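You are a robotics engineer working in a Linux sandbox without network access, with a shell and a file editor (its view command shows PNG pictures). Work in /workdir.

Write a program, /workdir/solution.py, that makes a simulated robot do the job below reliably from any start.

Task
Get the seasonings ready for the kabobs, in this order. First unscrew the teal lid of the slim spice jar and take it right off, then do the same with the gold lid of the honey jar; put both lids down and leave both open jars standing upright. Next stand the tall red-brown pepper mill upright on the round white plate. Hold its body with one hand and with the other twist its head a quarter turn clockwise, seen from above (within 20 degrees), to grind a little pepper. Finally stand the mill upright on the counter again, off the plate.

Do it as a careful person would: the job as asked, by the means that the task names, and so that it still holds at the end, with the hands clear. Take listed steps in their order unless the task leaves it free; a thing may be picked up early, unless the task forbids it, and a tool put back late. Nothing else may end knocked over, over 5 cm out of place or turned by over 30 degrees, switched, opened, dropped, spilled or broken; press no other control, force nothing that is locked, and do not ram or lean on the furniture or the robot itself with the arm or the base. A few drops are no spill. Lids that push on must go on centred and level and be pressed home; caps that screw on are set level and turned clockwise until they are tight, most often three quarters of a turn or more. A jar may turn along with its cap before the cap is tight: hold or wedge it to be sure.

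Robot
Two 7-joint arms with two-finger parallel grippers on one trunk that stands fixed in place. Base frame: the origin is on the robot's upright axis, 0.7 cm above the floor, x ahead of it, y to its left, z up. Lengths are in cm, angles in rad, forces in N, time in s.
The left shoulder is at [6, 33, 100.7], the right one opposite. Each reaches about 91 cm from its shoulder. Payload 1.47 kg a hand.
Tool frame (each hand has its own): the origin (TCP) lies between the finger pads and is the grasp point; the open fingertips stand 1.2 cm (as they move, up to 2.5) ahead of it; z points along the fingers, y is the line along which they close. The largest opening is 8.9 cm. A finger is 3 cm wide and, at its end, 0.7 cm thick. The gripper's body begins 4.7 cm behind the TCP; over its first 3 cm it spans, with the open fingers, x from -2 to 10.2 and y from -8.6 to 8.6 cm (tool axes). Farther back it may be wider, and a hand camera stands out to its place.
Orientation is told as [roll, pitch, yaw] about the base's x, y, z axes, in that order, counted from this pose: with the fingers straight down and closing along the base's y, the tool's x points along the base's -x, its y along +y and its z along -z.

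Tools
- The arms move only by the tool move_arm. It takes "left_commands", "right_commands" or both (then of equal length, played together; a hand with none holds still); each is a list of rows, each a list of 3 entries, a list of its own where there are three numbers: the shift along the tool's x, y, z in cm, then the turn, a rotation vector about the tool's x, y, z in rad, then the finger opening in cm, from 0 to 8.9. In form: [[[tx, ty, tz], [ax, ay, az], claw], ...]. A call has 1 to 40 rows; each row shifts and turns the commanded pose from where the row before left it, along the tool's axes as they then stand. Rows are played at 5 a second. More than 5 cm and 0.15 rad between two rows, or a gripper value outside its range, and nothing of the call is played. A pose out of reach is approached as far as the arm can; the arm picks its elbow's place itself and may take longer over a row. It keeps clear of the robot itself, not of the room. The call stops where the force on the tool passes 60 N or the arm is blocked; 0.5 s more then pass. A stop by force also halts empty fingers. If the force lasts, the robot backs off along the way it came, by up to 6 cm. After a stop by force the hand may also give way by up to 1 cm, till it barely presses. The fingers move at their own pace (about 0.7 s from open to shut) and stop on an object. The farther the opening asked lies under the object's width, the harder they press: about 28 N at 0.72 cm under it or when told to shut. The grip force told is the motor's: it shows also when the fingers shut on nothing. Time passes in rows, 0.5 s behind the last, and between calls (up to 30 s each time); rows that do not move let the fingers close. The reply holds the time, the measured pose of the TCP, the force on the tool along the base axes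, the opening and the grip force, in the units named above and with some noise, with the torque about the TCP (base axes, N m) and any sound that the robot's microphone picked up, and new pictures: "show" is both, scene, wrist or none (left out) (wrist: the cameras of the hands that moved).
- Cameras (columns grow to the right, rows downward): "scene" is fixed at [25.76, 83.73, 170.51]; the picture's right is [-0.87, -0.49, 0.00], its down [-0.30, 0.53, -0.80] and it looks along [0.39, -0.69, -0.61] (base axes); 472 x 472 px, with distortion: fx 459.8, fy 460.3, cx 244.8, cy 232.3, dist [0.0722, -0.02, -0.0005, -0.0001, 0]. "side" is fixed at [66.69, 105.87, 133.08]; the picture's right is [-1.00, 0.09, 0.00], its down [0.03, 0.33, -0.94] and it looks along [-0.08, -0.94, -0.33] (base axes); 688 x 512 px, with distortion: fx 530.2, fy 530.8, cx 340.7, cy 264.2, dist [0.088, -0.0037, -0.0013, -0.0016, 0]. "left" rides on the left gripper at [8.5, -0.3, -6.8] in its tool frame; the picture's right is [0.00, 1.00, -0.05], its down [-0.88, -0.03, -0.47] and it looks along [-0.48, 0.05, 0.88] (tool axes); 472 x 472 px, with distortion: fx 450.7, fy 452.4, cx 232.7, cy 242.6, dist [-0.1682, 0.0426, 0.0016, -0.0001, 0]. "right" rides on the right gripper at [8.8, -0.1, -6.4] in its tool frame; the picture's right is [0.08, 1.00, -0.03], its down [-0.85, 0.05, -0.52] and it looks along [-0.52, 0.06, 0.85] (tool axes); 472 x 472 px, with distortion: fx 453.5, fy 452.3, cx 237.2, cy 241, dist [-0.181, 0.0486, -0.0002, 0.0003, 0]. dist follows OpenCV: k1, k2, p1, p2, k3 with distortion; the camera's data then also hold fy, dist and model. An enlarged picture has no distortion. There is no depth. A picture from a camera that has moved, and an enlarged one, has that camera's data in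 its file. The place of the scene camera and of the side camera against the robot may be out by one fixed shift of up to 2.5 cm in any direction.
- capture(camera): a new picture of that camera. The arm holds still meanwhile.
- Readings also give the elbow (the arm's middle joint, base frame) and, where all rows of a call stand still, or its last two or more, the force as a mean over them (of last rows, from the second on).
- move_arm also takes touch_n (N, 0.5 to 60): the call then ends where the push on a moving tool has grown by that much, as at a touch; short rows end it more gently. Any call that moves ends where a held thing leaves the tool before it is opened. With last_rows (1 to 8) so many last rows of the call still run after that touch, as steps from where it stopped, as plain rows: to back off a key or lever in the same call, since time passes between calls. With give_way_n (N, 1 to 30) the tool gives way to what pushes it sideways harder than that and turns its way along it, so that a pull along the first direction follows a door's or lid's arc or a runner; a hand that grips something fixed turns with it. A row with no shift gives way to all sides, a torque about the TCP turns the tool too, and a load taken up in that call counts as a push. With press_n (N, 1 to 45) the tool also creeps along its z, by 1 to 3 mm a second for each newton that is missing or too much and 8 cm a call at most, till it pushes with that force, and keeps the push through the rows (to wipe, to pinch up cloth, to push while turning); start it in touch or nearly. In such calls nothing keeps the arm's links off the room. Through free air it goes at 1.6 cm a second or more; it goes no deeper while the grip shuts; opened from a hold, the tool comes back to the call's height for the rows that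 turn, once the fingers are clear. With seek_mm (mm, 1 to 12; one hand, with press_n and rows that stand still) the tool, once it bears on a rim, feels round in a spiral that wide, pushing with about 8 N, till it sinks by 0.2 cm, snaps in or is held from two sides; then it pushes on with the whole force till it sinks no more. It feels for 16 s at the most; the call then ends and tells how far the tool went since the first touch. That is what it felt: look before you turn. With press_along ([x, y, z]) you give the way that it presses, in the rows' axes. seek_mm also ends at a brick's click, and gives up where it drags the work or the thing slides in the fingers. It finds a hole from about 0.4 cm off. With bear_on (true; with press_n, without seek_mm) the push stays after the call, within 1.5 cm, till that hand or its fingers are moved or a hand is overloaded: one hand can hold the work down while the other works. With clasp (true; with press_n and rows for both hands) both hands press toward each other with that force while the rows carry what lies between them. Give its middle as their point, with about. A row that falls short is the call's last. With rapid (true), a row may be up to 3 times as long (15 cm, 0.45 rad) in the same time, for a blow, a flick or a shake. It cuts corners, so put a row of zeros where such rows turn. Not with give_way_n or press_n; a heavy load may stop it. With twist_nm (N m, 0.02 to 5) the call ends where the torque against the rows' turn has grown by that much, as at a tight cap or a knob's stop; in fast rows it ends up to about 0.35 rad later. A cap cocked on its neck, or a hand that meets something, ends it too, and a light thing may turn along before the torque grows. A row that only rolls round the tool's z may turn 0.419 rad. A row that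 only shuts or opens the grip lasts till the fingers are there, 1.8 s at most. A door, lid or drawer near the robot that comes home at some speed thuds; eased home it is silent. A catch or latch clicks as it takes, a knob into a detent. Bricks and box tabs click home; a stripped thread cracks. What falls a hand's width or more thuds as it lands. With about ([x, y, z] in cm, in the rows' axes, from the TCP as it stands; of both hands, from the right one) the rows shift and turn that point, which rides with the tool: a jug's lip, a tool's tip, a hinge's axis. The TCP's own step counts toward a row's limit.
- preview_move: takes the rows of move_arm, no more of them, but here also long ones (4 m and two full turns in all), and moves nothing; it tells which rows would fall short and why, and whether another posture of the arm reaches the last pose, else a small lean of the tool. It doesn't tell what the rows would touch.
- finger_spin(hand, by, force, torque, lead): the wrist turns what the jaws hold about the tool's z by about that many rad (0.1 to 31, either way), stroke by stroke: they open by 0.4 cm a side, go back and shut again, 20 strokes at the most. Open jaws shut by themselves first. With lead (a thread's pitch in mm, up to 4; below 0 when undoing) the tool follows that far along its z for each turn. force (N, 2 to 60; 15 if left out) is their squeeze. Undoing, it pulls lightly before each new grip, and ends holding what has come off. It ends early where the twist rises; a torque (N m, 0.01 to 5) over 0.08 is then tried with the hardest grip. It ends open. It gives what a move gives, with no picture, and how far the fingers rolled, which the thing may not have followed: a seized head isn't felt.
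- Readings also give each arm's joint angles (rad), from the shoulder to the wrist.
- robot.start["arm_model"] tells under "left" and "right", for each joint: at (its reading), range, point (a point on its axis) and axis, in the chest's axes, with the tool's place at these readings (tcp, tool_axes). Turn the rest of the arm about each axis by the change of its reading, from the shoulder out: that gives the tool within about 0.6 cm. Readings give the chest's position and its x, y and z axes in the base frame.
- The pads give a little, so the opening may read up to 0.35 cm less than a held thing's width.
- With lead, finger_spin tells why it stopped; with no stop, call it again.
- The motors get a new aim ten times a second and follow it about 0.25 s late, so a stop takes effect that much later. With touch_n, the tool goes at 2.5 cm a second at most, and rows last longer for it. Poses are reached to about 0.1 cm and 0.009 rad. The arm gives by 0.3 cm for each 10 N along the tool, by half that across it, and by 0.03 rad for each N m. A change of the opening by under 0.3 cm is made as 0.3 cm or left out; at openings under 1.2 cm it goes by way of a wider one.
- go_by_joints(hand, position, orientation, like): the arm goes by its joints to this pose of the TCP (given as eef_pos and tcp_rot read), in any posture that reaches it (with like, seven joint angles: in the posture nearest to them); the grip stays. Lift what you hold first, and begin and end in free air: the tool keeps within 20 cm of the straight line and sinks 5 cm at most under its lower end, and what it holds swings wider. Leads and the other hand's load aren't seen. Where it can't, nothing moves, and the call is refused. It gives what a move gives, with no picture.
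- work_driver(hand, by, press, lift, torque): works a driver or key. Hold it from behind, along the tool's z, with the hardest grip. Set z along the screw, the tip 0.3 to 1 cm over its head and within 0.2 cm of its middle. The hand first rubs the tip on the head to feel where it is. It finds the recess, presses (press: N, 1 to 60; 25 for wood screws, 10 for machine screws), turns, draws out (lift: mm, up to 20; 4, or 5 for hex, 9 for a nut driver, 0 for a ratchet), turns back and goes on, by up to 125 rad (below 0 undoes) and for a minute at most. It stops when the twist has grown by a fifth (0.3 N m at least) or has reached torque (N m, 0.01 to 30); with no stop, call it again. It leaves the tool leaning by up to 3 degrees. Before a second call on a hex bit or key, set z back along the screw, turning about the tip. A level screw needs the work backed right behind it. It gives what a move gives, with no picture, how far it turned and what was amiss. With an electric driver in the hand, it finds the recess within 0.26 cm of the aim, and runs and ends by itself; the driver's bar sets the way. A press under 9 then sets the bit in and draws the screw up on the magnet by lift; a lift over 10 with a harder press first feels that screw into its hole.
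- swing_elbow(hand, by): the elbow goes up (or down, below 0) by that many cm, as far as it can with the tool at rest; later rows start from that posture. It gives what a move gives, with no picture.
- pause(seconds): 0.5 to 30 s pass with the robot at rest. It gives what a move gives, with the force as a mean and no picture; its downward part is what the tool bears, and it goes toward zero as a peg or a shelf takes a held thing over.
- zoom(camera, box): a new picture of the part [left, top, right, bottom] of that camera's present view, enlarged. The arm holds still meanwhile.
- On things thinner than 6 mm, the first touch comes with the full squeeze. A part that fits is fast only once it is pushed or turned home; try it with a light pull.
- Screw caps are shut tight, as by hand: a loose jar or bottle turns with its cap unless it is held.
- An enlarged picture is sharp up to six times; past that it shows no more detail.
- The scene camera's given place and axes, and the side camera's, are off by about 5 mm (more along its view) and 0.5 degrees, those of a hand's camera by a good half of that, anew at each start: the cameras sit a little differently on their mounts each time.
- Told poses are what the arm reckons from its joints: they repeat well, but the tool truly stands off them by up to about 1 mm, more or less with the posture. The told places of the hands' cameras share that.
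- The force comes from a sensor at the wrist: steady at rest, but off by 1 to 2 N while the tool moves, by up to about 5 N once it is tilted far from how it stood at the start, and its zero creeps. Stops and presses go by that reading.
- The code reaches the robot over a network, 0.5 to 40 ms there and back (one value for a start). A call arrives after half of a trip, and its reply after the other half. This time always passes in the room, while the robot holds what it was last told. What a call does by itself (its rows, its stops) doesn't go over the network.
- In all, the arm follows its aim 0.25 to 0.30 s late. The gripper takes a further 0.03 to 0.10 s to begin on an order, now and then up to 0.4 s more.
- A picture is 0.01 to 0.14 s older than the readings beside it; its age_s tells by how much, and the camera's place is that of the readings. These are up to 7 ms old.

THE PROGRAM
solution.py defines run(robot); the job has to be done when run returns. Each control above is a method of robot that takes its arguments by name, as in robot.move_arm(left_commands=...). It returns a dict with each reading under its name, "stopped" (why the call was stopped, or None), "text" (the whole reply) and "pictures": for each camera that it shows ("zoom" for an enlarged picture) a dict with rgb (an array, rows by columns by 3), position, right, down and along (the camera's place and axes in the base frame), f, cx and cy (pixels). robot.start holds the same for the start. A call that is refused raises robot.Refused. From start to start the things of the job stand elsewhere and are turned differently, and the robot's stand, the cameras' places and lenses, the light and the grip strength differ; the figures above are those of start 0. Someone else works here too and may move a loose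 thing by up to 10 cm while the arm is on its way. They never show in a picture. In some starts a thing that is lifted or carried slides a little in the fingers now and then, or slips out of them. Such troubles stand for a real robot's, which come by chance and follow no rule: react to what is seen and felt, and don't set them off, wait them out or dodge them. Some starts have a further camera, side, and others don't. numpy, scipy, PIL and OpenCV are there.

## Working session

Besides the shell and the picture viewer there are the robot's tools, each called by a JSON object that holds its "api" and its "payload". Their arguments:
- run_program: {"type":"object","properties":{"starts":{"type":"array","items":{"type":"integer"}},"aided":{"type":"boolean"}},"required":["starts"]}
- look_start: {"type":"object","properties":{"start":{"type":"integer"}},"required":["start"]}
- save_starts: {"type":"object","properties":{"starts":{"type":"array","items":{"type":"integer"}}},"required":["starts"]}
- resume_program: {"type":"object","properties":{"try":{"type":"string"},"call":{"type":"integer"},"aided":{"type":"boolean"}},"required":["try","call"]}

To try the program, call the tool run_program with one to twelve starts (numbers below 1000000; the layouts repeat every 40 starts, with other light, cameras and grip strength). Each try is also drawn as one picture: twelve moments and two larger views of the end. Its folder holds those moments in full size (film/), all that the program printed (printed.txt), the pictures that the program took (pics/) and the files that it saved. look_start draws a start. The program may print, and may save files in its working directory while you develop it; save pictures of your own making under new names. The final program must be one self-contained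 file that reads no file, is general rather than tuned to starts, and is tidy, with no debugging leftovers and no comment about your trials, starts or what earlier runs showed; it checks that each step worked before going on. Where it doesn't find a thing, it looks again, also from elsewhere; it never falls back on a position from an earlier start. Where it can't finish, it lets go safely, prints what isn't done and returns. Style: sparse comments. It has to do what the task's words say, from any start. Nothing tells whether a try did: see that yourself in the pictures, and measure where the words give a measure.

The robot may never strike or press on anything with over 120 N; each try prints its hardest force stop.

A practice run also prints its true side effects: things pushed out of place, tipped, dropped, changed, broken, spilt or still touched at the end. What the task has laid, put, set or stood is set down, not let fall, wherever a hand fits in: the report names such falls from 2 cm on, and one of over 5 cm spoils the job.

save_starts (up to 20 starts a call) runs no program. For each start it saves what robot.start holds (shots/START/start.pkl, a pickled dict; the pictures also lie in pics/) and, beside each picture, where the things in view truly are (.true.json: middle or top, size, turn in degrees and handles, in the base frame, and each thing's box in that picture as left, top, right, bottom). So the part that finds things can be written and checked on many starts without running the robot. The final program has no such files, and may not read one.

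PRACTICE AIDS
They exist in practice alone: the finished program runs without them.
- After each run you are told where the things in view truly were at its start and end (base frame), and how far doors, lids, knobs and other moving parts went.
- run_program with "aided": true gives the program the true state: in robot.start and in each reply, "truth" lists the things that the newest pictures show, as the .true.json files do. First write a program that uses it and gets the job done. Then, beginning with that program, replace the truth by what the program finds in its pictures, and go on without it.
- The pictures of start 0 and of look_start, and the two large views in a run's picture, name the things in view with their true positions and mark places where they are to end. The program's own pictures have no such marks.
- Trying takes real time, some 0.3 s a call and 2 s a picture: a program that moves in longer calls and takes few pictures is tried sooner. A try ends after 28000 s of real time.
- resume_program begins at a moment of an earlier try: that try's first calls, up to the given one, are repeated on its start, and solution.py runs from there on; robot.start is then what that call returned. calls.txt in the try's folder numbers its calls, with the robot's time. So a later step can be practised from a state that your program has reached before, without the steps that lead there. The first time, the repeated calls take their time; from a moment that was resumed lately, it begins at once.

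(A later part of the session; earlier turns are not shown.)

{"api": "run_program", "payload": {"starts": [1,2,3,4,5,6,9,25], "aided": true}}

```text
start 1: the program ran to its end; ended at 357 s after 198 calls; force stops 0; side effects: spice jar was pushed out of place; picture: runs/009_start1/film.png
truly, at the start (base frame, cm): spice jar middle [59.5, 24.5, 96.5], turned -29.0 degrees; honey jar middle [56.5, 6.4, 96.3], turned -72.0 degrees; pepper mill middle [59.7, -21.6, 101.3], turned 94.0 degrees; side plate middle [57.7, 42.1, 92.4], turned -82.0 degrees; head of the pepper mill middle [59.7, -21.6, 112.6], turned to -0.0 degrees (shut 0.0, open 360.0); long counter top [86.8, 8.3, 91.5], turned 6.0 degrees; lid middle [59.5, 24.5, 100.9], turned -29.0 degrees; lid middle [56.5, 6.4, 100.7], turned -72.0 degrees
truly, at the end (base frame, cm): spice jar middle [63.5, -9.3, 96.5], turned -56.0 degrees; honey jar middle [61.7, 7.1, 96.3], turned -73.0 degrees; pepper mill middle [59.8, 58.9, 101.3], turned 146.0 degrees; side plate middle [58.0, 41.7, 92.4], turned -81.0 degrees; head of the pepper mill middle [59.8, 58.9, 112.6], turned to 89.8 degrees (shut 0.0, open 360.0); long counter top [86.8, 8.3, 91.5], turned 6.0 degrees
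truly, parts that move: head of the pepper mill turns from 0 (shut) to 360 (open) degrees: -0 at the start, -0 to 89.8 on the way, 89.8 at the end; kitchen scale tare button slides from 0 (shut) to 2 (open) mm: -0 at the start, -0 to -0 on the way, -0 at the end; baking drawer slides from 0 (shut) to 360 (open) mm: 0 at the start, 0 to 0 on the way, 0 at the end; cutlery drawer slides from 0 (shut) to 360 (open) mm: 0 at the start, 0 to 0 on the way, 0 at the end; pantry drawer slides from 0 (shut) to 360 (open) mm: 0 at the start, 0 to 0 on the way, 0 at the end; foil drawer slides from 0 (shut) to 360 (open) mm: 71.9 at the start, 71.9 to 71.9 on the way, 71.9 at the end
38 plan carry c26 spice jar left h10.7 p68 0 (59.5 24.4) (63.5 -9.0) cpu 1
62 plan unscrew c5 spice jar left h5.2 p12 30 (63.5 -9.0)  cpu 1
130 plan carry c15 honey jar right h4.6 p25 0 (56.4 5.9) (61.7 6.9) cpu 1
153 plan unscrew c0 honey jar right h5.2 p12 0 (61.7 6.9)  cpu 1
222 plan slide c25 plate left h3.3 p60 0 (57.7 42.0) (59.3 28.8) cpu 0
235 TRUTH USED plate False  (57.7 42.1 92.4)
251 plan carry c36 pepper mill right h16.3 p25 0 (59.5 -21.7) (59.6 28.3) cpu 1
275 plan grind c0 pepper mill right h7.0 p14 0 (59.6 28.3) (90.0 0.0) cpu 0
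279 TRUTH USED pepper mill True (59.4 28.2) (59.0 27.6 101.9)
281 TRUTH USED pepper mill True (59.8 28.6) (59.0 27.6 101.9)
304 plan carry c17 pepper mill left h11.5 p14 15 (59.0 27.6) (59.9 59.0) cpu 0
315 TRUTH USED pepper mill False  (58.9 27.7 101.9)
317 TRUTH USED pepper mill True (69.6 27.7) (58.9 27.7 101.9)
329 plan slide c19 plate left h3.3 p60 0 (59.6 28.3) (57.7 42.1) cpu 0
Setback: the plate is not where it was
339 plan slide c18 plate left h3.3 p60 0 (59.5 30.9) (57.7 42.1) cpu 0
Done.

start 2: the program ran to its end; ended at 382 s after 206 calls; force stops 0; side effects: honey jar was pushed out of place; picture: runs/009_start2/film.png
truly, at the start (base frame, cm): spice jar middle [67.0, 4.4, 96.3], turned -83.0 degrees; honey jar middle [65.7, -13.1, 96.1], turned 131.0 degrees; pepper mill middle [63.8, -24.5, 101.1], turned 112.0 degrees; side plate middle [64.6, 32.3, 92.3], turned 77.0 degrees; head of the pepper mill middle [63.8, -24.5, 112.4], turned to -0.0 degrees (shut 0.0, open 360.0); long counter top [85.1, -12.1, 91.3], turned -6.0 degrees
truly, at the end (base frame, cm): spice jar middle [59.7, -1.5, 96.3], turned -90.0 degrees; honey jar middle [55.3, -37.9, 96.1], turned 108.0 degrees; pepper mill middle [72.0, 47.3, 101.1], turned 169.0 degrees; side plate middle [64.5, 33.4, 92.3], turned 81.0 degrees; head of the pepper mill middle [72.0, 47.3, 112.4], turned to 88.9 degrees (shut 0.0, open 360.0); lid middle [59.1, -49.6, 92.0], turned 27.0 degrees
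truly, parts that move: head of the pepper mill turns from 0 (shut) to 360 (open) degrees: -0 at the start, -0 to 88.9 on the way, 88.9 at the end; kitchen scale tare button slides from 0 (shut) to 2 (open) mm: -0 at the start, -0 to -0 on the way, -0 at the end; baking drawer slides from 0 (shut) to 360 (open) mm: 0 at the start, 0 to 0 on the way, 0 at the end; cutlery drawer slides from 0 (shut) to 360 (open) mm: 0 at the start, 0 to 0 on the way, 0 at the end; pantry drawer slides from 0 (shut) to 360 (open) mm: 0 at the start, 0 to 0 on the way, 0 at the end; foil drawer slides from 0 (shut) to 360 (open) mm: 0 at the start, 0 to 0 on the way, 0 at the end
34 plan carry c15 spice jar left h4.6 p25 0 (67.0 4.3) (59.8 -1.5) cpu 1
55 plan unscrew c0 spice jar left h5.2 p12 0 (59.8 -1.5)  cpu 1
122 plan carry c27 honey jar right h10.7 p50 -30 (65.7 -13.3) (55.3 -37.2) cpu 2
147 plan unscrew c1 honey jar left h5.2 p12 0 (55.3 -37.2)  cpu 1
Setback: the lid of the honey jar still catches
215 plan unscrew c1 honey jar left h5.2 p12 15 (55.4 -37.9)  cpu 1
255 plan slide c21 plate left h3.3 p60 0 (64.6 32.2) (65.3 26.0) cpu 0
276 plan carry c33 pepper mill left h16.3 p25 0 (63.8 -24.6) (67.2 18.4) cpu 1
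282 TRUTH USED pepper mill False  (63.8 -24.5 101.1)
295 plan grind c2 pepper mill right h7.0 p14 -15 (67.2 18.4) (62.0 0.0) cpu 0
309 TRUTH USED pepper mill True (67.7 18.6) (67.0 18.3 101.7)
312 TRUTH USED pepper mill True (74.5 21.0) (67.0 18.3 101.7)
334 plan carry c16 pepper mill left h11.5 p14 0 (67.0 18.3) (72.0 47.3) cpu 0
345 TRUTH USED pepper mill True (67.8 18.0) (67.0 18.3 101.7)
347 TRUTH USED pepper mill False  (67.0 18.3 101.7)
359 plan slide c16 plate left h3.3 p60 0 (67.2 18.4) (64.6 32.3) cpu 0
Done.

start 3: the program ran to its end; ended at 414 s after 227 calls; force stops 0; side effects: spice jar was pushed out of place; picture: runs/009_start3/film.png
truly, at the start (base frame, cm): spice jar middle [79.7, 20.8, 95.9], turned -31.0 degrees; honey jar middle [60.9, 12.6, 95.7], turned 145.0 degrees; pepper mill middle [74.6, -29.2, 100.7], turned -104.0 degrees; side plate middle [64.8, 49.4, 91.8], turned 76.0 degrees; head of the pepper mill middle [74.6, -29.2, 112.0], turned to -0.0 degrees (shut 0.0, open 360.0); long counter top [89.8, -5.0, 90.9], turned -4.0 degrees; lid middle [60.9, 12.6, 100.2], turned 145.0 degrees
truly, at the end (base frame, cm): spice jar middle [65.1, -14.4, 95.9], turned -60.0 degrees; honey jar middle [61.8, -4.3, 95.7], turned 132.0 degrees; pepper mill middle [79.6, 56.7, 100.7], turned -27.0 degrees; side plate middle [64.6, 49.4, 91.8], turned 75.0 degrees; head of the pepper mill middle [79.6, 56.7, 112.0], turned to 88.2 degrees (shut 0.0, open 360.0); long counter top [89.8, -5.0, 90.9], turned -4.0 degrees
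truly, parts that move: head of the pepper mill turns from 0 (shut) to 360 (open) degrees: -0 at the start, -0 to 88.2 on the way, 88.2 at the end; kitchen scale tare button slides from 0 (shut) to 2 (open) mm: -0 at the start, -0 to -0 on the way, -0 at the end; cutlery drawer slides from 0 (shut) to 360 (open) mm: 0 at the start, 0 to 0 on the way, 0 at the end; baking drawer slides from 0 (shut) to 360 (open) mm: 0 at the start, 0 to 0 on the way, 0 at the end; foil drawer slides from 0 (shut) to 360 (open) mm: 40.1 at the start, 40.1 to 40.1 on the way, 40.1 at the end
35 plan carry c22 spice jar left h10.7 p50 0 (79.8 20.8) (65.2 -14.4) cpu 1
59 plan unscrew c0 spice jar left h5.2 p12 0 (65.2 -14.4)  cpu 1
125 plan carry c21 honey jar left h4.6 p25 0 (61.0 12.5) (61.9 -4.1) cpu 1
144 plan unscrew c2 honey jar left h5.2 p12 0 (61.9 -4.1)  cpu 1
212 plan slide c26 plate left h3.3 p60 0 (64.9 49.4) (67.7 23.6) cpu 0
Setback: stopped in row 2 (left hand): the held thing left the tool; the commanded pose is now the measured one
242 TRUTH USED plate False  (67.9 21.1 91.8)
242 plan carry c31 pepper mill right h16.3 p25 0 (74.6 -29.3) (67.9 21.1) cpu 1
266 plan grind c1 pepper mill right h7.0 p14 0 (67.9 21.1) (62.0 0.0) cpu 0
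Setback: the pepper mill is not where it was
280 TRUTH USED pepper mill False  (66.0 19.3 101.3)
280 plan carry c12 pepper mill left h11.5 p14 0 (66.0 19.3) (67.9 21.1) cpu 0
283 TRUTH USED pepper mill True (66.8 19.2) (66.0 19.3 101.3)
294 plan grind c1 pepper mill right h7.0 p14 0 (67.9 21.1) (62.0 0.0) cpu 0
305 TRUTH USED pepper mill True (68.2 21.7) (67.7 21.2 101.3)
329 plan carry c17 pepper mill left h11.5 p14 0 (68.0 21.5) (79.9 56.8) cpu 0
340 TRUTH USED pepper mill True (68.4 21.1) (67.5 21.2 101.3)
354 plan slide c20 plate left h3.3 p60 -15 (67.9 21.1) (64.9 49.4) cpu 0
362 TRUTH USED plate False  (67.9 21.1 91.8)
Setback: stopped in row 2 (left hand): the held thing left the tool; the commanded pose is now the measured one
382 TRUTH USED plate False  (64.7 52.2 91.8)
382 plan slide c13 plate left h3.3 p60 15 (64.7 52.2) (64.9 49.4) cpu 0
Setback: the plate's floor was not felt
398 plan slide c17 plate left h3.3 p60 15 (69.2 48.5) (64.9 49.4) cpu 0
Done.

start 4: the program ran to its end; ended at 378 s after 205 calls; force stops 0; side effects: none; picture: runs/009_start4/film.png
truly, at the start (base frame, cm): spice jar middle [68.7, 13.4, 96.2], turned 21.0 degrees; honey jar middle [68.2, -2.3, 96.0], turned -167.0 degrees; pepper mill middle [56.0, -27.6, 101.0], turned -55.0 degrees; side plate middle [67.2, 44.9, 92.2], turned 118.0 degrees; head of the pepper mill middle [56.0, -27.6, 112.3], turned to -0.0 degrees (shut 0.0, open 360.0); long counter top [86.1, -8.4, 91.2], turned -2.0 degrees; lid middle [68.7, 13.4, 100.6], turned 21.0 degrees; lid middle [68.2, -2.3, 100.4], turned -167.0 degrees
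truly, at the end (base frame, cm): spice jar middle [59.9, -12.7, 96.2], turned 0.0 degrees; honey jar middle [60.4, -0.7, 96.0], turned -169.0 degrees; pepper mill middle [79.2, 58.4, 101.0], turned 11.0 degrees; side plate middle [67.8, 45.8, 92.2], turned 120.0 degrees; head of the pepper mill middle [79.2, 58.4, 112.3], turned to 89.7 degrees (shut 0.0, open 360.0); long counter top [86.1, -8.4, 91.2], turned -2.0 degrees
truly, parts that move: head of the pepper mill turns from 0 (shut) to 360 (open) degrees: -0 at the start, -0 to 89.7 on the way, 89.7 at the end; kitchen scale tare button slides from 0 (shut) to 2 (open) mm: -0 at the start, -0 to -0 on the way, -0 at the end; baking drawer slides from 0 (shut) to 360 (open) mm: 0 at the start, 0 to 0 on the way, 0 at the end; foil drawer slides from 0 (shut) to 360 (open) mm: 0 at the start, 0 to 0 on the way, 0 at the end; pantry drawer slides from 0 (shut) to 360 (open) mm: 0 at the start, 0 to 0 on the way, 0 at the end; cutlery drawer slides from 0 (shut) to 360 (open) mm: 0 at the start, 0 to 0 on the way, 0 at the end
35 plan carry c18 spice jar left h4.6 p25 0 (68.7 13.3) (59.9 -12.7) cpu 1
58 plan unscrew c0 spice jar left h5.2 p12 0 (59.9 -12.7)  cpu 1
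124 plan carry c16 honey jar left h4.6 p25 0 (68.2 -2.4) (60.4 -0.7) cpu 1
132 TRUTH USED honey jar True (68.9 -2.7) (68.2 -2.3 96.0)
140 plan unscrew c1 honey jar left h5.2 p12 0 (60.4 -0.7)  cpu 1
209 plan slide c23 plate left h3.3 p60 0 (67.3 44.9) (63.7 27.1) cpu 0
231 plan carry c30 pepper mill left h16.3 p25 0 (56.0 -27.7) (63.6 26.0) cpu 1
253 plan grind c1 pepper mill right h7.0 p14 0 (63.6 26.0) (75.0 0.0) cpu 0
262 TRUTH USED pepper mill True (60.9 26.5) (60.5 26.0 101.6)
Setback: the pepper mill is not where it was
272 TRUTH USED pepper mill False  (60.5 26.0 101.6)
272 plan carry c12 pepper mill right h11.5 p14 0 (60.5 26.0) (63.6 26.0) cpu 0
280 TRUTH USED pepper mill True (61.0 26.5) (60.5 26.0 101.6)
293 plan grind c1 pepper mill right h7.0 p14 0 (63.6 26.0) (75.0 0.0) cpu 0
299 TRUTH USED pepper mill True (64.0 26.3) (63.4 25.7 101.6)
302 TRUTH USED pepper mill True (68.6 30.1) (63.4 25.7 101.6)
324 plan carry c17 pepper mill left h11.5 p14 15 (63.4 25.7) (79.1 58.5) cpu 0
335 TRUTH USED pepper mill True (64.2 25.9) (63.4 25.8 101.6)
337 TRUTH USED pepper mill True (64.0 25.7) (63.4 25.8 101.6)
348 plan slide c17 plate left h3.3 p60 0 (63.6 26.0) (67.2 44.9) cpu 0
Done.

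start 5: the program ran to its end; ended at 298 s after 167 calls; force stops 0; side effects: honey jar was pushed out of place; picture: runs/009_start5/film.png
truly, at the start (base frame, cm): spice jar middle [53.7, 17.5, 96.3], turned -109.0 degrees; honey jar middle [70.5, 9.7, 96.1], turned 9.0 degrees; pepper mill middle [57.2, 5.4, 101.1], turned 57.0 degrees; side plate middle [58.7, 36.1, 92.3], turned -87.0 degrees; head of the pepper mill middle [57.2, 5.4, 112.4], turned to -0.0 degrees (shut 0.0, open 360.0); long counter top [84.9, 7.4, 91.3], turned 7.0 degrees; lid middle [53.7, 17.5, 100.7], turned -109.0 degrees
truly, at the end (base frame, cm): spice jar middle [66.6, 21.4, 96.3], turned -122.0 degrees; honey jar middle [60.6, -13.6, 96.1], turned -11.0 degrees; pepper mill middle [59.6, 8.3, 101.1], turned 52.0 degrees; side plate middle [58.7, 36.1, 92.3], turned -87.0 degrees; head of the pepper mill middle [59.6, 8.3, 112.4], turned to 89.3 degrees (shut 0.0, open 360.0); long counter top [84.9, 7.4, 91.3], turned 7.0 degrees; lid middle [58.8, 56.6, 92.2], turned -178.0 degrees
truly, parts that move: head of the pepper mill turns from 0 (shut) to 360 (open) degrees: -0 at the start, -0 to 89.3 on the way, 89.3 at the end; kitchen scale tare button slides from 0 (shut) to 2 (open) mm: -0 at the start, -0 to -0 on the way, -0 at the end; baking drawer slides from 0 (shut) to 360 (open) mm: 0 at the start, 0 to 0 on the way, 0 at the end; cutlery drawer slides from 0 (shut) to 360 (open) mm: 0 at the start, 0 to 0 on the way, 0 at the end; pantry drawer slides from 0 (shut) to 360 (open) mm: 0 at the start, 0 to 0 on the way, 0 at the end
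35 plan carry c28 spice jar right h4.6 p25 -30 (53.6 17.3) (66.8 21.3) cpu 1
59 plan unscrew c8 spice jar right h5.2 p12 -30 (66.8 21.3)  cpu 1
124 plan carry c29 honey jar left h10.7 p68 0 (70.6 9.6) (60.5 -13.5) cpu 1
150 plan unscrew c1 honey jar left h5.2 p12 15 (60.5 -13.5)  cpu 1
214 plan carry c16 pepper mill right h11.5 p14 0 (57.2 5.3) (58.7 36.0) cpu 1
239 plan grind c6 pepper mill right h7.0 p14 0 (58.7 36.0) (90.0 0.0) cpu 0
246 TRUTH USED pepper mill True (63.0 40.9) (58.8 36.0 101.7)
266 plan carry c16 pepper mill right h11.5 p14 0 (58.8 36.0) (60.1 8.5) cpu 0
271 TRUTH USED pepper mill True (59.3 36.6) (58.8 36.0 101.7)
Done.

start 6: the program ran to its end; ended at 440 s after 229 calls; force stops 0; side effects: honey jar was pushed out of place; spare sheet was pushed out of place; picture: runs/009_start6/film.png
truly, at the start (base frame, cm): spice jar middle [54.5, 25.6, 95.8], turned -70.0 degrees; honey jar middle [66.9, 3.3, 95.6], turned -126.0 degrees; pepper mill middle [57.9, -17.6, 100.7], turned -88.0 degrees; side plate middle [53.2, 56.1, 91.8], turned -43.0 degrees; head of the pepper mill middle [57.9, -17.6, 112.0], turned to -0.0 degrees (shut 0.0, open 360.0); long counter top [85.0, 2.2, 90.9], turned 6.0 degrees; lid middle [66.9, 3.3, 100.1], turned -126.0 degrees; lid middle [54.5, 25.6, 100.3], turned -70.0 degrees
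truly, at the end (base frame, cm): spice jar middle [57.1, -1.3, 95.8], turned -89.0 degrees; honey jar middle [60.0, -35.0, 95.6], turned -159.0 degrees; pepper mill middle [62.0, -16.8, 100.7], turned -83.0 degrees; side plate middle [53.6, 55.5, 91.8], turned -62.0 degrees; head of the pepper mill middle [62.0, -16.8, 112.0], turned to 89.8 degrees (shut 0.0, open 360.0); long counter top [85.0, 2.2, 90.9], turned 6.0 degrees; lid middle [68.3, -44.3, 91.5], turned 153.0 degrees
truly, parts that move: head of the pepper mill turns from 0 (shut) to 360 (open) degrees: -0 at the start, -0 to 89.8 on the way, 89.8 at the end; kitchen scale tare button slides from 0 (shut) to 2 (open) mm: -0 at the start, -0 to -0 on the way, -0 at the end; baking drawer slides from 0 (shut) to 360 (open) mm: 0 at the start, 0 to 0 on the way, 0 at the end; cutlery drawer slides from 0 (shut) to 360 (open) mm: 31 at the start, 31 to 31 on the way, 31 at the end; pantry drawer slides from 0 (shut) to 360 (open) mm: 0 at the start, 0 to 0 on the way, 0 at the end; foil drawer slides from 0 (shut) to 360 (open) mm: 66 at the start, 66 to 66 on the way, 66 at the end
34 plan carry c22 spice jar right h4.6 p25 0 (54.7 25.6) (56.9 -1.0) cpu 1
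59 plan unscrew c1 spice jar right h5.2 p12 -15 (56.9 -1.0)  cpu 1
127 plan carry c32 honey jar right h10.7 p68 30 (67.1 3.3) (59.9 -34.9) cpu 2
150 plan unscrew c4 honey jar left h5.2 p12 15 (59.9 -34.9)  cpu 1
223 plan slide c27 plate left h3.3 p60 0 (53.3 56.2) (58.8 23.2) cpu 0
253 plan carry c21 pepper mill left h16.3 p25 0 (58.0 -17.6) (59.4 20.6) cpu 1
272 plan grind c0 pepper mill right h7.0 p14 0 (59.4 20.6) (90.0 0.0) cpu 0
282 TRUTH USED pepper mill True (60.4 21.1) (59.7 20.5 101.3)
308 plan carry c16 pepper mill left h11.5 p14 -15 (60.1 20.8) (73.0 -1.6) cpu 0
319 TRUTH USED pepper mill True (60.5 20.0) (59.7 20.5 101.3)
Setback: the left hand fell short of its aim
345 TRUTH USED pepper mill False  (72.7 -1.3 101.3)
345 plan slide c22 plate left h3.3 p60 0 (59.4 20.6) (53.2 56.1) cpu 0
351 TRUTH USED plate False  (71.8 2.5 91.8)
Setback: the plate is not where it was
358 plan carry c15 pepper mill right h11.5 p14 15 (72.7 -1.3) (62.3 -16.6) cpu 0
365 TRUTH USED pepper mill True (73.2 -1.0) (72.7 -1.3 101.3)
378 plan carry c51 lid of the spice jar left h3.1 p80 -15 (58.3 7.1) (64.9 67.9) cpu 0
Setback: the lid of the spice jar is not where it was
396 plan slide c30 plate left h3.3 p60 -15 (71.9 2.5) (53.2 56.1) cpu 0
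424 plan slide c14 plate left h3.3 p60 15 (51.5 61.8) (53.2 56.1) cpu 0
Done.

start 9: the program ran to its end; ended at 267 s after 151 calls; force stops 0; side effects: spice jar was pushed out of place; picture: runs/009_start9/film.png
truly, at the start (base frame, cm): spice jar middle [58.5, -46.8, 95.5], turned -29.0 degrees; honey jar middle [42.0, -42.1, 95.3], turned -62.0 degrees; pepper mill middle [39.3, -57.6, 100.3], turned 125.0 degrees; side plate middle [69.6, -14.6, 91.5], turned 98.0 degrees; head of the pepper mill middle [39.3, -57.6, 111.6], turned to -0.0 degrees (shut 0.0, open 360.0); long counter top [63.1, -60.3, 90.5], turned -39.0 degrees; lid middle [42.0, -42.1, 99.8], turned -62.0 degrees
truly, at the end (base frame, cm): spice jar middle [58.4, -36.3, 95.5], turned -18.0 degrees; honey jar middle [41.8, -42.3, 95.3], turned -64.0 degrees; pepper mill middle [82.1, 0.6, 100.3], turned -169.0 degrees; side plate middle [69.6, -14.6, 91.5], turned 98.0 degrees; head of the pepper mill middle [82.1, 0.6, 111.6], turned to 89.7 degrees (shut 0.0, open 360.0); long counter top [63.1, -60.3, 90.5], turned -39.0 degrees; lid middle [55.4, -46.9, 91.4], turned -121.0 degrees; mixing bowl middle [60.2, -69.9, 96.3], turned -39.0 degrees; raw kabob mix middle [60.2, -69.9, 93.1]; lid middle [49.4, -32.4, 91.2], turned -90.0 degrees; zucchini strip middle [69.2, -46.7, 91.7], turned 43.0 degrees
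truly, parts that move: head of the pepper mill turns from 0 (shut) to 360 (open) degrees: -0 at the start, -0 to 89.7 on the way, 89.7 at the end; baking drawer slides from 0 (shut) to 360 (open) mm: 0 at the start, 0 to 0 on the way, 0 at the end; cutlery drawer slides from 0 (shut) to 360 (open) mm: 0 at the start, 0 to 0 on the way, 0 at the end
32 plan carry c19 spice jar right h10.7 p50 0 (58.4 -46.8) (58.3 -36.3) cpu 1
50 plan unscrew c0 spice jar left h5.2 p12 0 (58.3 -36.3)  cpu 1
117 plan unscrew c3 honey jar left h5.2 p12 15 (41.9 -42.1)  cpu 1
179 plan carry c52 pepper mill right h21.5 p68 0 (39.2 -57.6) (69.6 -14.5) cpu 1
190 TRUTH USED pepper mill False  (39.3 -57.6 100.3)
207 plan grind c1 pepper mill left h7.0 p14 0 (69.6 -14.5) (62.0 0.0) cpu 0
218 TRUTH USED pepper mill True (70.6 -15.6) (69.7 -14.8 100.9)
243 plan carry c15 pepper mill left h11.5 p14 0 (69.9 -15.0) (82.6 0.6) cpu 0
248 TRUTH USED pepper mill True (70.4 -15.5) (69.7 -14.9 100.9)
Done.

start 25: the program ran to its end; ended at 384 s after 213 calls; force stops 0; side effects: spice jar was pushed out of place; picture: runs/009_start25/film.png
truly, at the start (base frame, cm): spice jar middle [72.0, 36.9, 96.5], turned 9.0 degrees; honey jar middle [74.3, 25.7, 96.3], turned -30.0 degrees; pepper mill middle [57.5, -19.1, 101.3], turned 153.0 degrees; side plate middle [68.9, 55.8, 92.4], turned 65.0 degrees; head of the pepper mill middle [57.5, -19.1, 112.6], turned to -0.0 degrees (shut 0.0, open 360.0); long counter top [89.6, 14.3, 91.5], turned -4.0 degrees
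truly, at the end (base frame, cm): spice jar middle [73.2, -7.6, 96.5], turned -25.0 degrees; honey jar middle [76.4, 8.1, 96.3], turned -40.0 degrees; pepper mill middle [62.5, -17.0, 101.3], turned 154.0 degrees; side plate middle [69.3, 56.4, 92.4], turned 67.0 degrees; head of the pepper mill middle [62.5, -17.0, 112.6], turned to 90.0 degrees (shut 0.0, open 360.0); long counter top [89.6, 14.3, 91.5], turned -4.0 degrees
truly, parts that move: head of the pepper mill turns from 0 (shut) to 360 (open) degrees: -0 at the start, -0 to 90 on the way, 90 at the end; kitchen scale tare button slides from 0 (shut) to 2 (open) mm: -0 at the start, -0 to -0 on the way, -0 at the end; cutlery drawer slides from 0 (shut) to 360 (open) mm: 0 at the start, 0 to 0 on the way, 0 at the end; pantry drawer slides from 0 (shut) to 360 (open) mm: 0 at the start, 0 to 0 on the way, 0 at the end; baking drawer slides from 0 (shut) to 360 (open) mm: 0 at the start, 0 to 0 on the way, 0 at the end
34 plan carry c19 spice jar left h4.6 p25 0 (71.8 36.8) (61.4 -4.7) cpu 1
57 plan unscrew c0 spice jar left h5.2 p12 0 (61.4 -4.7)  cpu 1
126 plan carry c36 spice jar left h4.6 p25 0 (61.6 -4.8) (73.2 -7.6) cpu 2
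144 plan carry c23 honey jar left h4.6 p25 0 (74.1 25.8) (61.4 -4.7) cpu 1
163 plan unscrew c2 honey jar left h5.2 p12 0 (61.4 -4.7)  cpu 1
231 plan slide c27 plate left h3.3 p60 0 (68.7 55.7) (65.7 25.0) cpu 0
256 plan carry c42 honey jar left h4.6 p25 15 (61.3 -4.6) (76.5 8.2) cpu 1
272 plan carry c18 pepper mill left h11.5 p14 0 (57.3 -18.9) (65.6 23.5) cpu 1
293 plan grind c1 pepper mill right h7.0 p14 0 (65.6 23.5) (75.0 0.0) cpu 0
327 plan carry c17 pepper mill left h11.5 p14 0 (65.6 23.1) (62.5 -16.8) cpu 0
352 plan slide c20 plate left h3.3 p60 0 (65.6 23.5) (68.9 55.8) cpu 0
Setback: the plate is not where it was
362 plan slide c17 plate left h3.3 p60 0 (68.3 35.7) (68.9 55.8) cpu 0
Done.
```

```bash
cd /workdir; for d in runs/009_*; do echo == $d; grep -v "^[0-9]* plan" $d/printed.txt | cut -c1-220; done
```

```text
== runs/009_start1
235 TRUTH USED plate False  (57.7 42.1 92.4)
279 TRUTH USED pepper mill True (59.4 28.2) (59.0 27.6 101.9)
281 TRUTH USED pepper mill True (59.8 28.6) (59.0 27.6 101.9)
315 TRUTH USED pepper mill False  (58.9 27.7 101.9)
317 TRUTH USED pepper mill True (69.6 27.7) (58.9 27.7 101.9)
Setback: the plate is not where it was
Done.
== runs/009_start2
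Setback: the lid of the honey jar still catches
282 TRUTH USED pepper mill False  (63.8 -24.5 101.1)
309 TRUTH USED pepper mill True (67.7 18.6) (67.0 18.3 101.7)
312 TRUTH USED pepper mill True (74.5 21.0) (67.0 18.3 101.7)
345 TRUTH USED pepper mill True (67.8 18.0) (67.0 18.3 101.7)
347 TRUTH USED pepper mill False  (67.0 18.3 101.7)
Done.
== runs/009_start25
Setback: the plate is not where it was
Done.
== runs/009_start3
Setback: stopped in row 2 (left hand): the held thing left the tool; the commanded pose is now the measured one
242 TRUTH USED plate False  (67.9 21.1 91.8)
Setback: the pepper mill is not where it was
280 TRUTH USED pepper mill False  (66.0 19.3 101.3)
283 TRUTH USED pepper mill True (66.8 19.2) (66.0 19.3 101.3)
305 TRUTH USED pepper mill True (68.2 21.7) (67.7 21.2 101.3)
340 TRUTH USED pepper mill True (68.4 21.1) (67.5 21.2 101.3)
362 TRUTH USED plate False  (67.9 21.1 91.8)
Setback: stopped in row 2 (left hand): the held thing left the tool; the commanded pose is now the measured one
382 TRUTH USED plate False  (64.7 52.2 91.8)
Setback: the plate's floor was not felt
Done.
== runs/009_start4
132 TRUTH USED honey jar True (68.9 -2.7) (68.2 -2.3 96.0)
262 TRUTH USED pepper mill True (60.9 26.5) (60.5 26.0 101.6)
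Setback: the pepper mill is not where it was
272 TRUTH USED pepper mill False  (60.5 26.0 101.6)
280 TRUTH USED pepper mill True (61.0 26.5) (60.5 26.0 101.6)
299 TRUTH USED pepper mill True (64.0 26.3) (63.4 25.7 101.6)
302 TRUTH USED pepper mill True (68.6 30.1) (63.4 25.7 101.6)
335 TRUTH USED pepper mill True (64.2 25.9) (63.4 25.8 101.6)
337 TRUTH USED pepper mill True (64.0 25.7) (63.4 25.8 101.6)
Done.
== runs/009_start5
246 TRUTH USED pepper mill True (63.0 40.9) (58.8 36.0 101.7)
271 TRUTH USED pepper mill True (59.3 36.6) (58.8 36.0 101.7)
Done.
== runs/009_start6
282 TRUTH USED pepper mill True (60.4 21.1) (59.7 20.5 101.3)
319 TRUTH USED pepper mill True (60.5 20.0) (59.7 20.5 101.3)
Setback: the left hand fell short of its aim
345 TRUTH USED pepper mill False  (72.7 -1.3 101.3)
351 TRUTH USED plate False  (71.8 2.5 91.8)
Setback: the plate is not where it was
365 TRUTH USED pepper mill True (73.2 -1.0) (72.7 -1.3 101.3)
Setback: the lid of the spice jar is not where it was
Done.
== runs/009_start9
190 TRUTH USED pepper mill False  (39.3 -57.6 100.3)
218 TRUTH USED pepper mill True (70.6 -15.6) (69.7 -14.8 100.9)
248 TRUTH USED pepper mill True (70.4 -15.5) (69.7 -14.9 100.9)
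Done.
```

```bash
cd /workdir; cat > dev/lg.sh <<'EOF'
#!/bin/bash
# lg.sh run t0 t1
awk -v a=$2 -v b=$3 '$1>=a && $1<=b' /workdir/runs/$1/log.txt | grep -v -e capture -e '  fit ' | sed -e 's/ q ([^)]*)//' -e 's/stopped in row/row/' -e 's/the force on the tool changed by as much as was asked.*/TOUCH/' -e "s/{'\(.....\)_n': \([0-9.]*\)}/\1\2/" -e 's/ move / /' | cut -c1-${4:-170}
EOF
chmod +x dev/lg.sh; echo S6; dev/lg.sh 009_start6 316 340; echo S4; dev/lg.sh 009_start4 238 262; echo S25; dev/lg.sh 009_start25 336 362; echo S1;  dev/lg.sh 009_start1 317 339
```

```text
S6
 319.1 #166 l 17  (46.89 27.69 114.08 -27.62 14.02) gap 7.48 F (-0.9 -0.2 -2.4) T (-0.15 -0.33 0.11)  
 319.1    locate pepper mill True (60.47 20.02) ERR (0.77 -0.48) z 90.86
 319.1 ## TRUTH USED pepper mill True (60.5 20.0) (59.7 20.5 101.3)
 321.2 #168 l 7  (53.55 23.81 104.75 -28.18 13.80) gap 7.48 F (-0.8 -0.5 -2.4) T (-0.16 -0.32 0.15)  
 321.2    locate pepper mill True (60.05 20.19) ERR (0.35 -0.31) z 90.86
 322.9 #170 l 5  (59.81 20.37 103.03 -28.14 14.20) gap 7.48 F (-0.2 -0.1 -2.9) T (-0.21 -0.38 0.03)  
 324.6 #171 l 1  (59.76 20.33 103.03 -28.18 14.19) gap 4.04 F (-0.8 -0.4 -2.4) T (-0.21 -0.38 0.11)  
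 325.8 #172 l 3  (59.75 20.36 105.60 -28.69 13.91) gap 4.04 F (-0.8 -0.3 -5.2) T (-0.17 -0.34 0.10)  
 328.8 #173 l 12  (72.77 -1.54 105.11 -42.05 12.71) gap 4.20 F (-1.4 0.0 12.4) T (-0.28 -0.15 0.20)  
 330.0 #174 l 40 touch3 (72.89 -1.55 105.10 -42.27 12.99) gap 4.20 F (-1.1 -0.3 -2.5) T (-0.31 -0.25 0.13) row 3 (left hand): TOUCH
 331.1 #175 l 1  (72.87 -1.41 105.13 -42.11 13.97) gap 7.25 F (-0.8 -0.4 -2.3) T (-0.22 -0.28 0.13)  
 333.5 #176 l 9  (62.14 8.25 125.91 -42.37 13.22) gap 7.25 F (-0.7 -0.2 -2.1) T (-0.21 -0.25 0.11)  
 336.7 #177 l 13  (43.11 54.49 126.82 30.34 51.78) gap 8.88 F (-0.1 0.3 -0.8) T (0.01 -0.07 -0.02)  
S4
 238.7 #140 l 5  (55.74 -27.19 107.53 -50.62 25.20) gap 8.02 F (-0.3 -0.5 -0.4) T (0.01 -0.07 0.06)  
 240.4 #141 l 1  (55.74 -27.22 107.48 -50.47 25.20) gap 4.39 F (-1.0 -0.4 -0.2) T (0.03 -0.09 0.08)  
 241.5 #142 l 2  (55.63 -27.13 108.88 -50.47 25.31) gap 4.39 F (-0.7 -0.1 -2.8) T (0.00 -0.09 0.06)  
 248.8 #143 l 33  (63.27 26.01 110.56 -7.07 24.68) gap 4.39 F (-0.4 -0.7 -3.0) T (0.04 -0.15 0.08)  
 251.7 #144 l 40 touch3 (63.26 25.99 108.31 -7.02 24.68) gap 4.39 F (-0.1 -0.2 -0.8) T (0.03 -0.15 0.02) row 12 (left hand): TOUCH
 252.7 #145 l 1  (63.25 25.99 108.30 -7.02 24.68) gap 7.31 F (-0.4 -0.3 -0.7) T (0.02 -0.11 0.04)  
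 252.7 ## plan grind c1 pepper mill right h7.0 p14 0 (63.6 26.0) (75.0 0.0) cpu 0
 254.4 #146 l 6  (49.69 27.58 121.16 -7.04 25.03) gap 7.31 F (-0.5 -0.6 -0.7) T (0.04 -0.14 0.07)  
 257.0 #147 l 10  (43.14 54.58 127.17 30.27 51.78) gap 8.87 F (-0.5 -0.1 -0.3) T (0.01 -0.10 -0.03)  
S25
 338.2 #186 l 14  (50.97 25.54 114.63 -9.42 14.20) gap 7.47 F (-0.3 2.2 0.7) T (-0.09 0.07 -0.28)  
 338.2    locate pepper mill True (65.75 23.20) ERR (-0.05 -0.10) z 91.47
 340.3 #188 l 7  (58.74 24.33 105.27 -9.38 13.91) gap 7.47 F (-0.1 1.6 0.8) T (-0.07 0.09 -0.20)  
 340.3    locate pepper mill True (65.65 23.15) ERR (-0.15 -0.15) z 91.47
 341.9 #190 l 5  (65.39 23.28 103.64 -9.44 13.91) gap 7.47 F (0.0 1.9 0.4) T (-0.09 0.03 -0.24)  
 343.6 #191 l 1  (65.35 23.25 103.63 -9.37 13.91) gap 3.96 F (-0.3 1.8 0.2) T (-0.11 0.02 -0.19)  
 344.7 #192 l 3  (65.35 23.21 106.32 -9.37 13.91) gap 3.96 F (-0.5 2.3 -1.8) T (-0.10 0.05 -0.29)  
 349.2 #193 l 20  (62.31 -16.74 104.20 -41.33 14.31) gap 3.96 F (0.1 1.5 -2.4) T (-0.09 -0.02 -0.15)  
 350.8 #194 l 40 touch3 (62.26 -16.76 103.64 -41.38 14.08) gap 3.96 F (0.6 1.8 -0.1) T (-0.16 -0.02 -0.24) row 5 (left hand): TOUCH
 351.9 #195 l 1  (62.26 -16.76 103.64 -41.38 14.08) gap 6.99 F (0.6 1.9 0.1) T (-0.09 0.01 -0.22)  
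 351.9 ## plan slide c20 plate left h3.3 p60 0 (65.6 23.5) (68.9 55.8) cpu 0
 354.5 #196 l 9  (51.35 -7.22 126.05 -41.48 14.31) gap 6.99 F (-0.1 2.0 0.2) T (-0.08 0.00 -0.19)  
 357.2 #197 l 11  (61.43 23.93 128.04 -9.18 58.89) gap 8.88 F (-0.2 1.3 0.1) T (-0.20 -0.03 -0.07)  
 357.2    locate plate True (68.28 35.70) ERR (-0.02 -0.00) z 91.47
 360.0 #199 l 10  (43.13 54.43 127.55 30.17 52.07) gap 8.88 F (-0.5 0.7 0.6) T (-0.13 -0.02 -0.05)  
S1
 318.4 #175 l 5  (58.66 27.68 103.60 9.08 14.20) gap 7.49 F (0.3 0.5 -0.9) T (-0.06 -0.09 -0.11)  
 320.1 #176 l 1  (58.65 27.65 103.62 9.06 14.08) gap 4.03 F (0.2 0.0 -0.9) T (-0.04 -0.09 -0.12)  
 322.6 #177 l 3  (58.58 27.67 106.31 9.50 13.80) gap 4.16 F (0.1 0.7 -4.0) T (-0.07 -0.10 -0.14)  
 326.2 #178 l 15  (59.70 58.89 104.60 40.70 13.79) gap 4.03 F (-0.4 -0.2 5.9) T (0.15 0.00 -0.08)  
 327.4 #179 l 40 touch3 (59.71 58.86 104.53 40.87 13.91) gap 3.99 F (-0.3 1.2 -1.1) T (0.08 -0.07 -0.12) row 3 (left hand): TOUCH
 328.6 #180 l 1  (59.73 58.81 104.54 40.81 14.03) gap 6.96 F (0.0 0.8 -0.7) T (-0.02 -0.05 -0.12)  
 328.6 ## plan slide c19 plate left h3.3 p60 0 (59.6 28.3) (57.7 42.1) cpu 0
 331.0 #181 l 9  (48.62 49.46 126.19 40.81 14.19) gap 6.96 F (0.1 0.8 -1.0) T (0.02 -0.07 -0.12)  
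 334.2 #182 l 13  (55.58 28.32 128.29 -5.07 59.17) gap 8.88 F (0.3 0.4 -0.6) T (-0.10 -0.01 -0.05)  
 334.2    locate plate True (59.53 30.84) ERR (-0.17 0.04) z 91.48
 336.6 #184 l 9  (43.07 54.55 127.42 30.13 51.78) gap 8.88 F (0.0 0.4 -0.5) T (-0.07 -0.04 -0.06)  
 338.9 #185 l 9  (55.51 30.59 128.20 -2.24 59.12) gap 8.88 F (0.2 0.4 -0.6) T (-0.09 -0.02 -0.05)  
 338.9    locate plate True (59.53 30.90) ERR (-0.17 0.10) z 91.48
 338.9 ## plan slide c18 plate left h3.3 p60 0 (59.5 30.9) (57.7 42.1) cpu 0
```

```bash
cd /workdir && cat > dev/looks.py <<'EOF'
import pickle,sys,numpy as np,cv2
def load(run):
    out=[]
    with open(f'/workdir/runs/{run}/looks.pkl','rb') as f:
        while True:
            try: out.append(pickle.load(f))
            except EOFError: return out
def rgb(v): return cv2.imdecode(v['picture']['png'],1)
if __name__=='__main__':
    for run in sys.argv[1:]:
        last={}; print(run)
        for L in load(run):
            s=''
            for n in('spice jar','honey jar','pepper mill','side plate'):
                t=L['truth'].get(n)
                if t and (n not in last or np.linalg.norm(np.subtract(t['centre'],last[n]))>0.5): s+=f" {n[:6]}{t['centre']}y{t['yaw']}"; last[n]=t['centre']
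            if s: print('  ',L['time'],s)
EOF
python dev/looks.py 009_start25 009_start2 009_start4; python - <<'EOF'
import sys; sys.path.insert(0,'/workdir/dev')
from looks import *
print(load('009_start4')[-3]['truth']['pepper mill'])
EOF
ls runs/009_start4/film runs/009_start3/film; dev/lg.sh 009_start2 255 277; dev/lg.sh 009_start3 248 268
```

```text
009_start25
   33.9  spice [72.0, 36.9, 96.5]y9.0 honey [74.3, 25.7, 96.3]y-30.0 pepper[57.5, -19.1, 101.3]y153.0 side p[68.9, 55.8, 92.4]y65.0
   62.5  spice [61.5, -4.8, 96.5]y-28.0
   150.5  spice [73.2, -7.6, 96.5]y-25.0
   168.8  honey [61.3, -4.6, 96.3]y-56.0
   256.1  side p[65.6, 23.4, 92.4]y62.0
   278.2  honey [76.4, 8.1, 96.3]y-40.0
   303.5  pepper[65.7, 23.3, 101.3]y-174.0 side p[68.3, 35.7, 92.4]y64.0
   357.2  pepper[62.5, -17.0, 101.3]y154.0
   381.6  side p[69.3, 56.4, 92.4]y67.0
009_start2
   33.7  spice [67.0, 4.4, 96.3]y-83.0 honey [65.7, -13.1, 96.1]y131.0 pepper[63.8, -24.5, 101.1]y112.0 side p[64.6, 32.3, 92.3]y77.0
   60.4  spice [59.7, -1.5, 96.3]y-90.0
   158.0  honey [55.3, -37.2, 96.1]y108.0
   215.4  honey [55.4, -37.8, 96.1]y108.0
   276.2  side p[67.1, 18.5, 92.3]y80.0
   309.4  pepper[67.0, 18.3, 101.7]y143.0
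   364.3  pepper[72.0, 47.3, 101.1]y169.0
   380.1  side p[64.5, 33.4, 92.3]y81.0
009_start4
   34.6  spice [68.7, 13.4, 96.2]y21.0 honey [68.2, -2.3, 96.0]y-167.0 pepper[56.0, -27.6, 101.0]y-55.0 side p[67.2, 44.9, 92.2]y118.0
   63.4  spice [60.0, -12.7, 96.2]y-1.0
   146.2  honey [60.4, -0.7, 96.0]y-169.0
   230.7  side p[63.5, 25.7, 92.2]y118.0
   262.5  pepper[60.5, 26.0, 101.6]y-14.0
   299.2  pepper[63.4, 25.7, 101.6]y-16.0
   354.1  pepper[79.2, 58.4, 101.0]y11.0
   371.9  side p[67.8, 45.8, 92.2]y120.0
{'name': 'pepper mill', 'centre': [79.2, 58.4, 101.0], 'size': [5.8, 5.8, 19.7], 'yaw': 11.0, 'tilt': 0, 'foot_top_z': [91.2, 110.9]}
runs/009_start3/film:
00_0s.png
01_26s.png
02_46s.png
03_74s.png
04_97s.png
05_115s.png
06_149s.png
07_178s.png
08_223s.png
09_280s.png
10_332s.png
11_414s.png

runs/009_start4/film:
00_0s.png
01_28s.png
02_47s.png
03_73s.png
04_90s.png
05_115s.png
06_137s.png
07_175s.png
08_207s.png
09_263s.png
10_313s.png
11_378s.png
 255.2 #142 l 1  (55.22 -37.79 96.52 -39.70 11.79) gap 8.88 F (0.0 -0.1 -0.3) T (-0.05 -0.02 0.02)  
 255.2 ## plan slide c21 plate left h3.3 p60 0 (64.6 32.2) (65.3 26.0) cpu 0
 258.3 #143 l 11  (43.93 -28.32 126.92 -40.03 12.13) gap 8.88 F (-0.4 0.0 -0.5) T (-0.07 -0.05 0.02)  
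 262.4 #144 l 18  (60.06 32.23 128.03 -0.78 58.89) gap 8.88 F (-0.2 -0.1 -0.3) T (0.00 -0.04 0.01)  
 262.4    locate plate True (64.64 32.32) ERR (0.04 0.02) z 91.30
 264.6 #146 l 8  (64.59 32.25 103.56 -3.67 59.86) gap 4.99 F (0.1 0.1 -0.4) T (-0.02 0.01 0.00)  
 264.6    locate plate True (64.62 32.30) ERR (0.02 -0.00) z 91.30
 266.2 #148 l 4  (64.61 32.40 96.12 -3.59 60.32) gap 4.99 F (-0.1 0.3 -0.2) T (-0.04 -0.02 -0.02)  
 268.5 #149 l 13 touch3 (64.73 32.40 94.57 -3.64 60.32) gap 4.99 F (0.2 0.2 0.2) T (-0.04 -0.02 0.01) row 9 (left hand): TOUCH
 271.8 #150 l 11 press15 (65.65 25.96 93.95 -3.09 59.51) gap 5.29 F (-1.5 5.5 14.7) T (0.40 0.04 0.07)  
 272.7 #151 l 2  (65.38 25.48 95.74 -3.76 59.98) gap 4.97 F (-0.1 0.1 0.0) T (0.00 0.00 0.00)  
 274.7 #152 l 7  (65.40 25.54 120.69 -3.64 59.98) gap 4.97 F (0.2 0.3 -0.1) T (-0.05 0.02 -0.03)  
 276.2 #153 l 5  (60.84 26.42 128.23 -6.60 59.17) gap 8.88 F (-0.2 0.1 -0.2) T (-0.02 -0.02 0.01)  
 276.2    locate plate True (67.18 18.42) ERR (0.08 -0.08) z 91.30
 276.2 ## plan carry c33 pepper mill left h16.3 p25 0 (63.8 -24.6) (67.2 18.4) cpu 1
 249.4 #140 r 6  (68.12 -29.55 110.24 3.01 25.02) gap 7.95 F (-0.5 -0.1 -0.4) T (0.06 -0.07 0.01)  
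 249.4    locate pepper mill True (74.64 -29.23) ERR (0.04 -0.03) z 91.01
 251.7 #142 r 5  (74.35 -29.26 107.31 3.06 24.97) gap 7.95 F (-0.1 0.0 -0.3) T (0.03 -0.04 0.00)  
 253.4 #143 r 1  (74.32 -29.26 107.34 2.97 24.91) gap 4.31 F (-0.1 0.0 -0.4) T (0.04 -0.06 0.02)  
 254.4 #144 r 2  (74.35 -29.27 108.56 3.59 25.20) gap 4.31 F (-0.5 0.0 -2.9) T (0.04 -0.07 -0.01)  
 261.0 #145 r 26  (67.89 20.84 110.70 40.90 25.08) gap 4.28 F (-0.1 0.1 -2.7) T (0.06 -0.01 -0.02)  
 264.3 #146 r 40 touch3 (67.84 20.85 108.12 40.96 25.08) gap 4.28 F (0.0 -0.4 0.2) T (0.04 0.02 0.05) row 14 (right hand): TOUCH
 266.3 #147 r 1  (67.83 20.93 108.11 40.96 25.08) gap 7.25 F (-0.3 -0.4 -0.1) T (0.07 0.01 0.02)  
 266.3 ## plan grind c1 pepper mill right h7.0 p14 0 (67.9 21.1) (62.0 0.0) cpu 0
```

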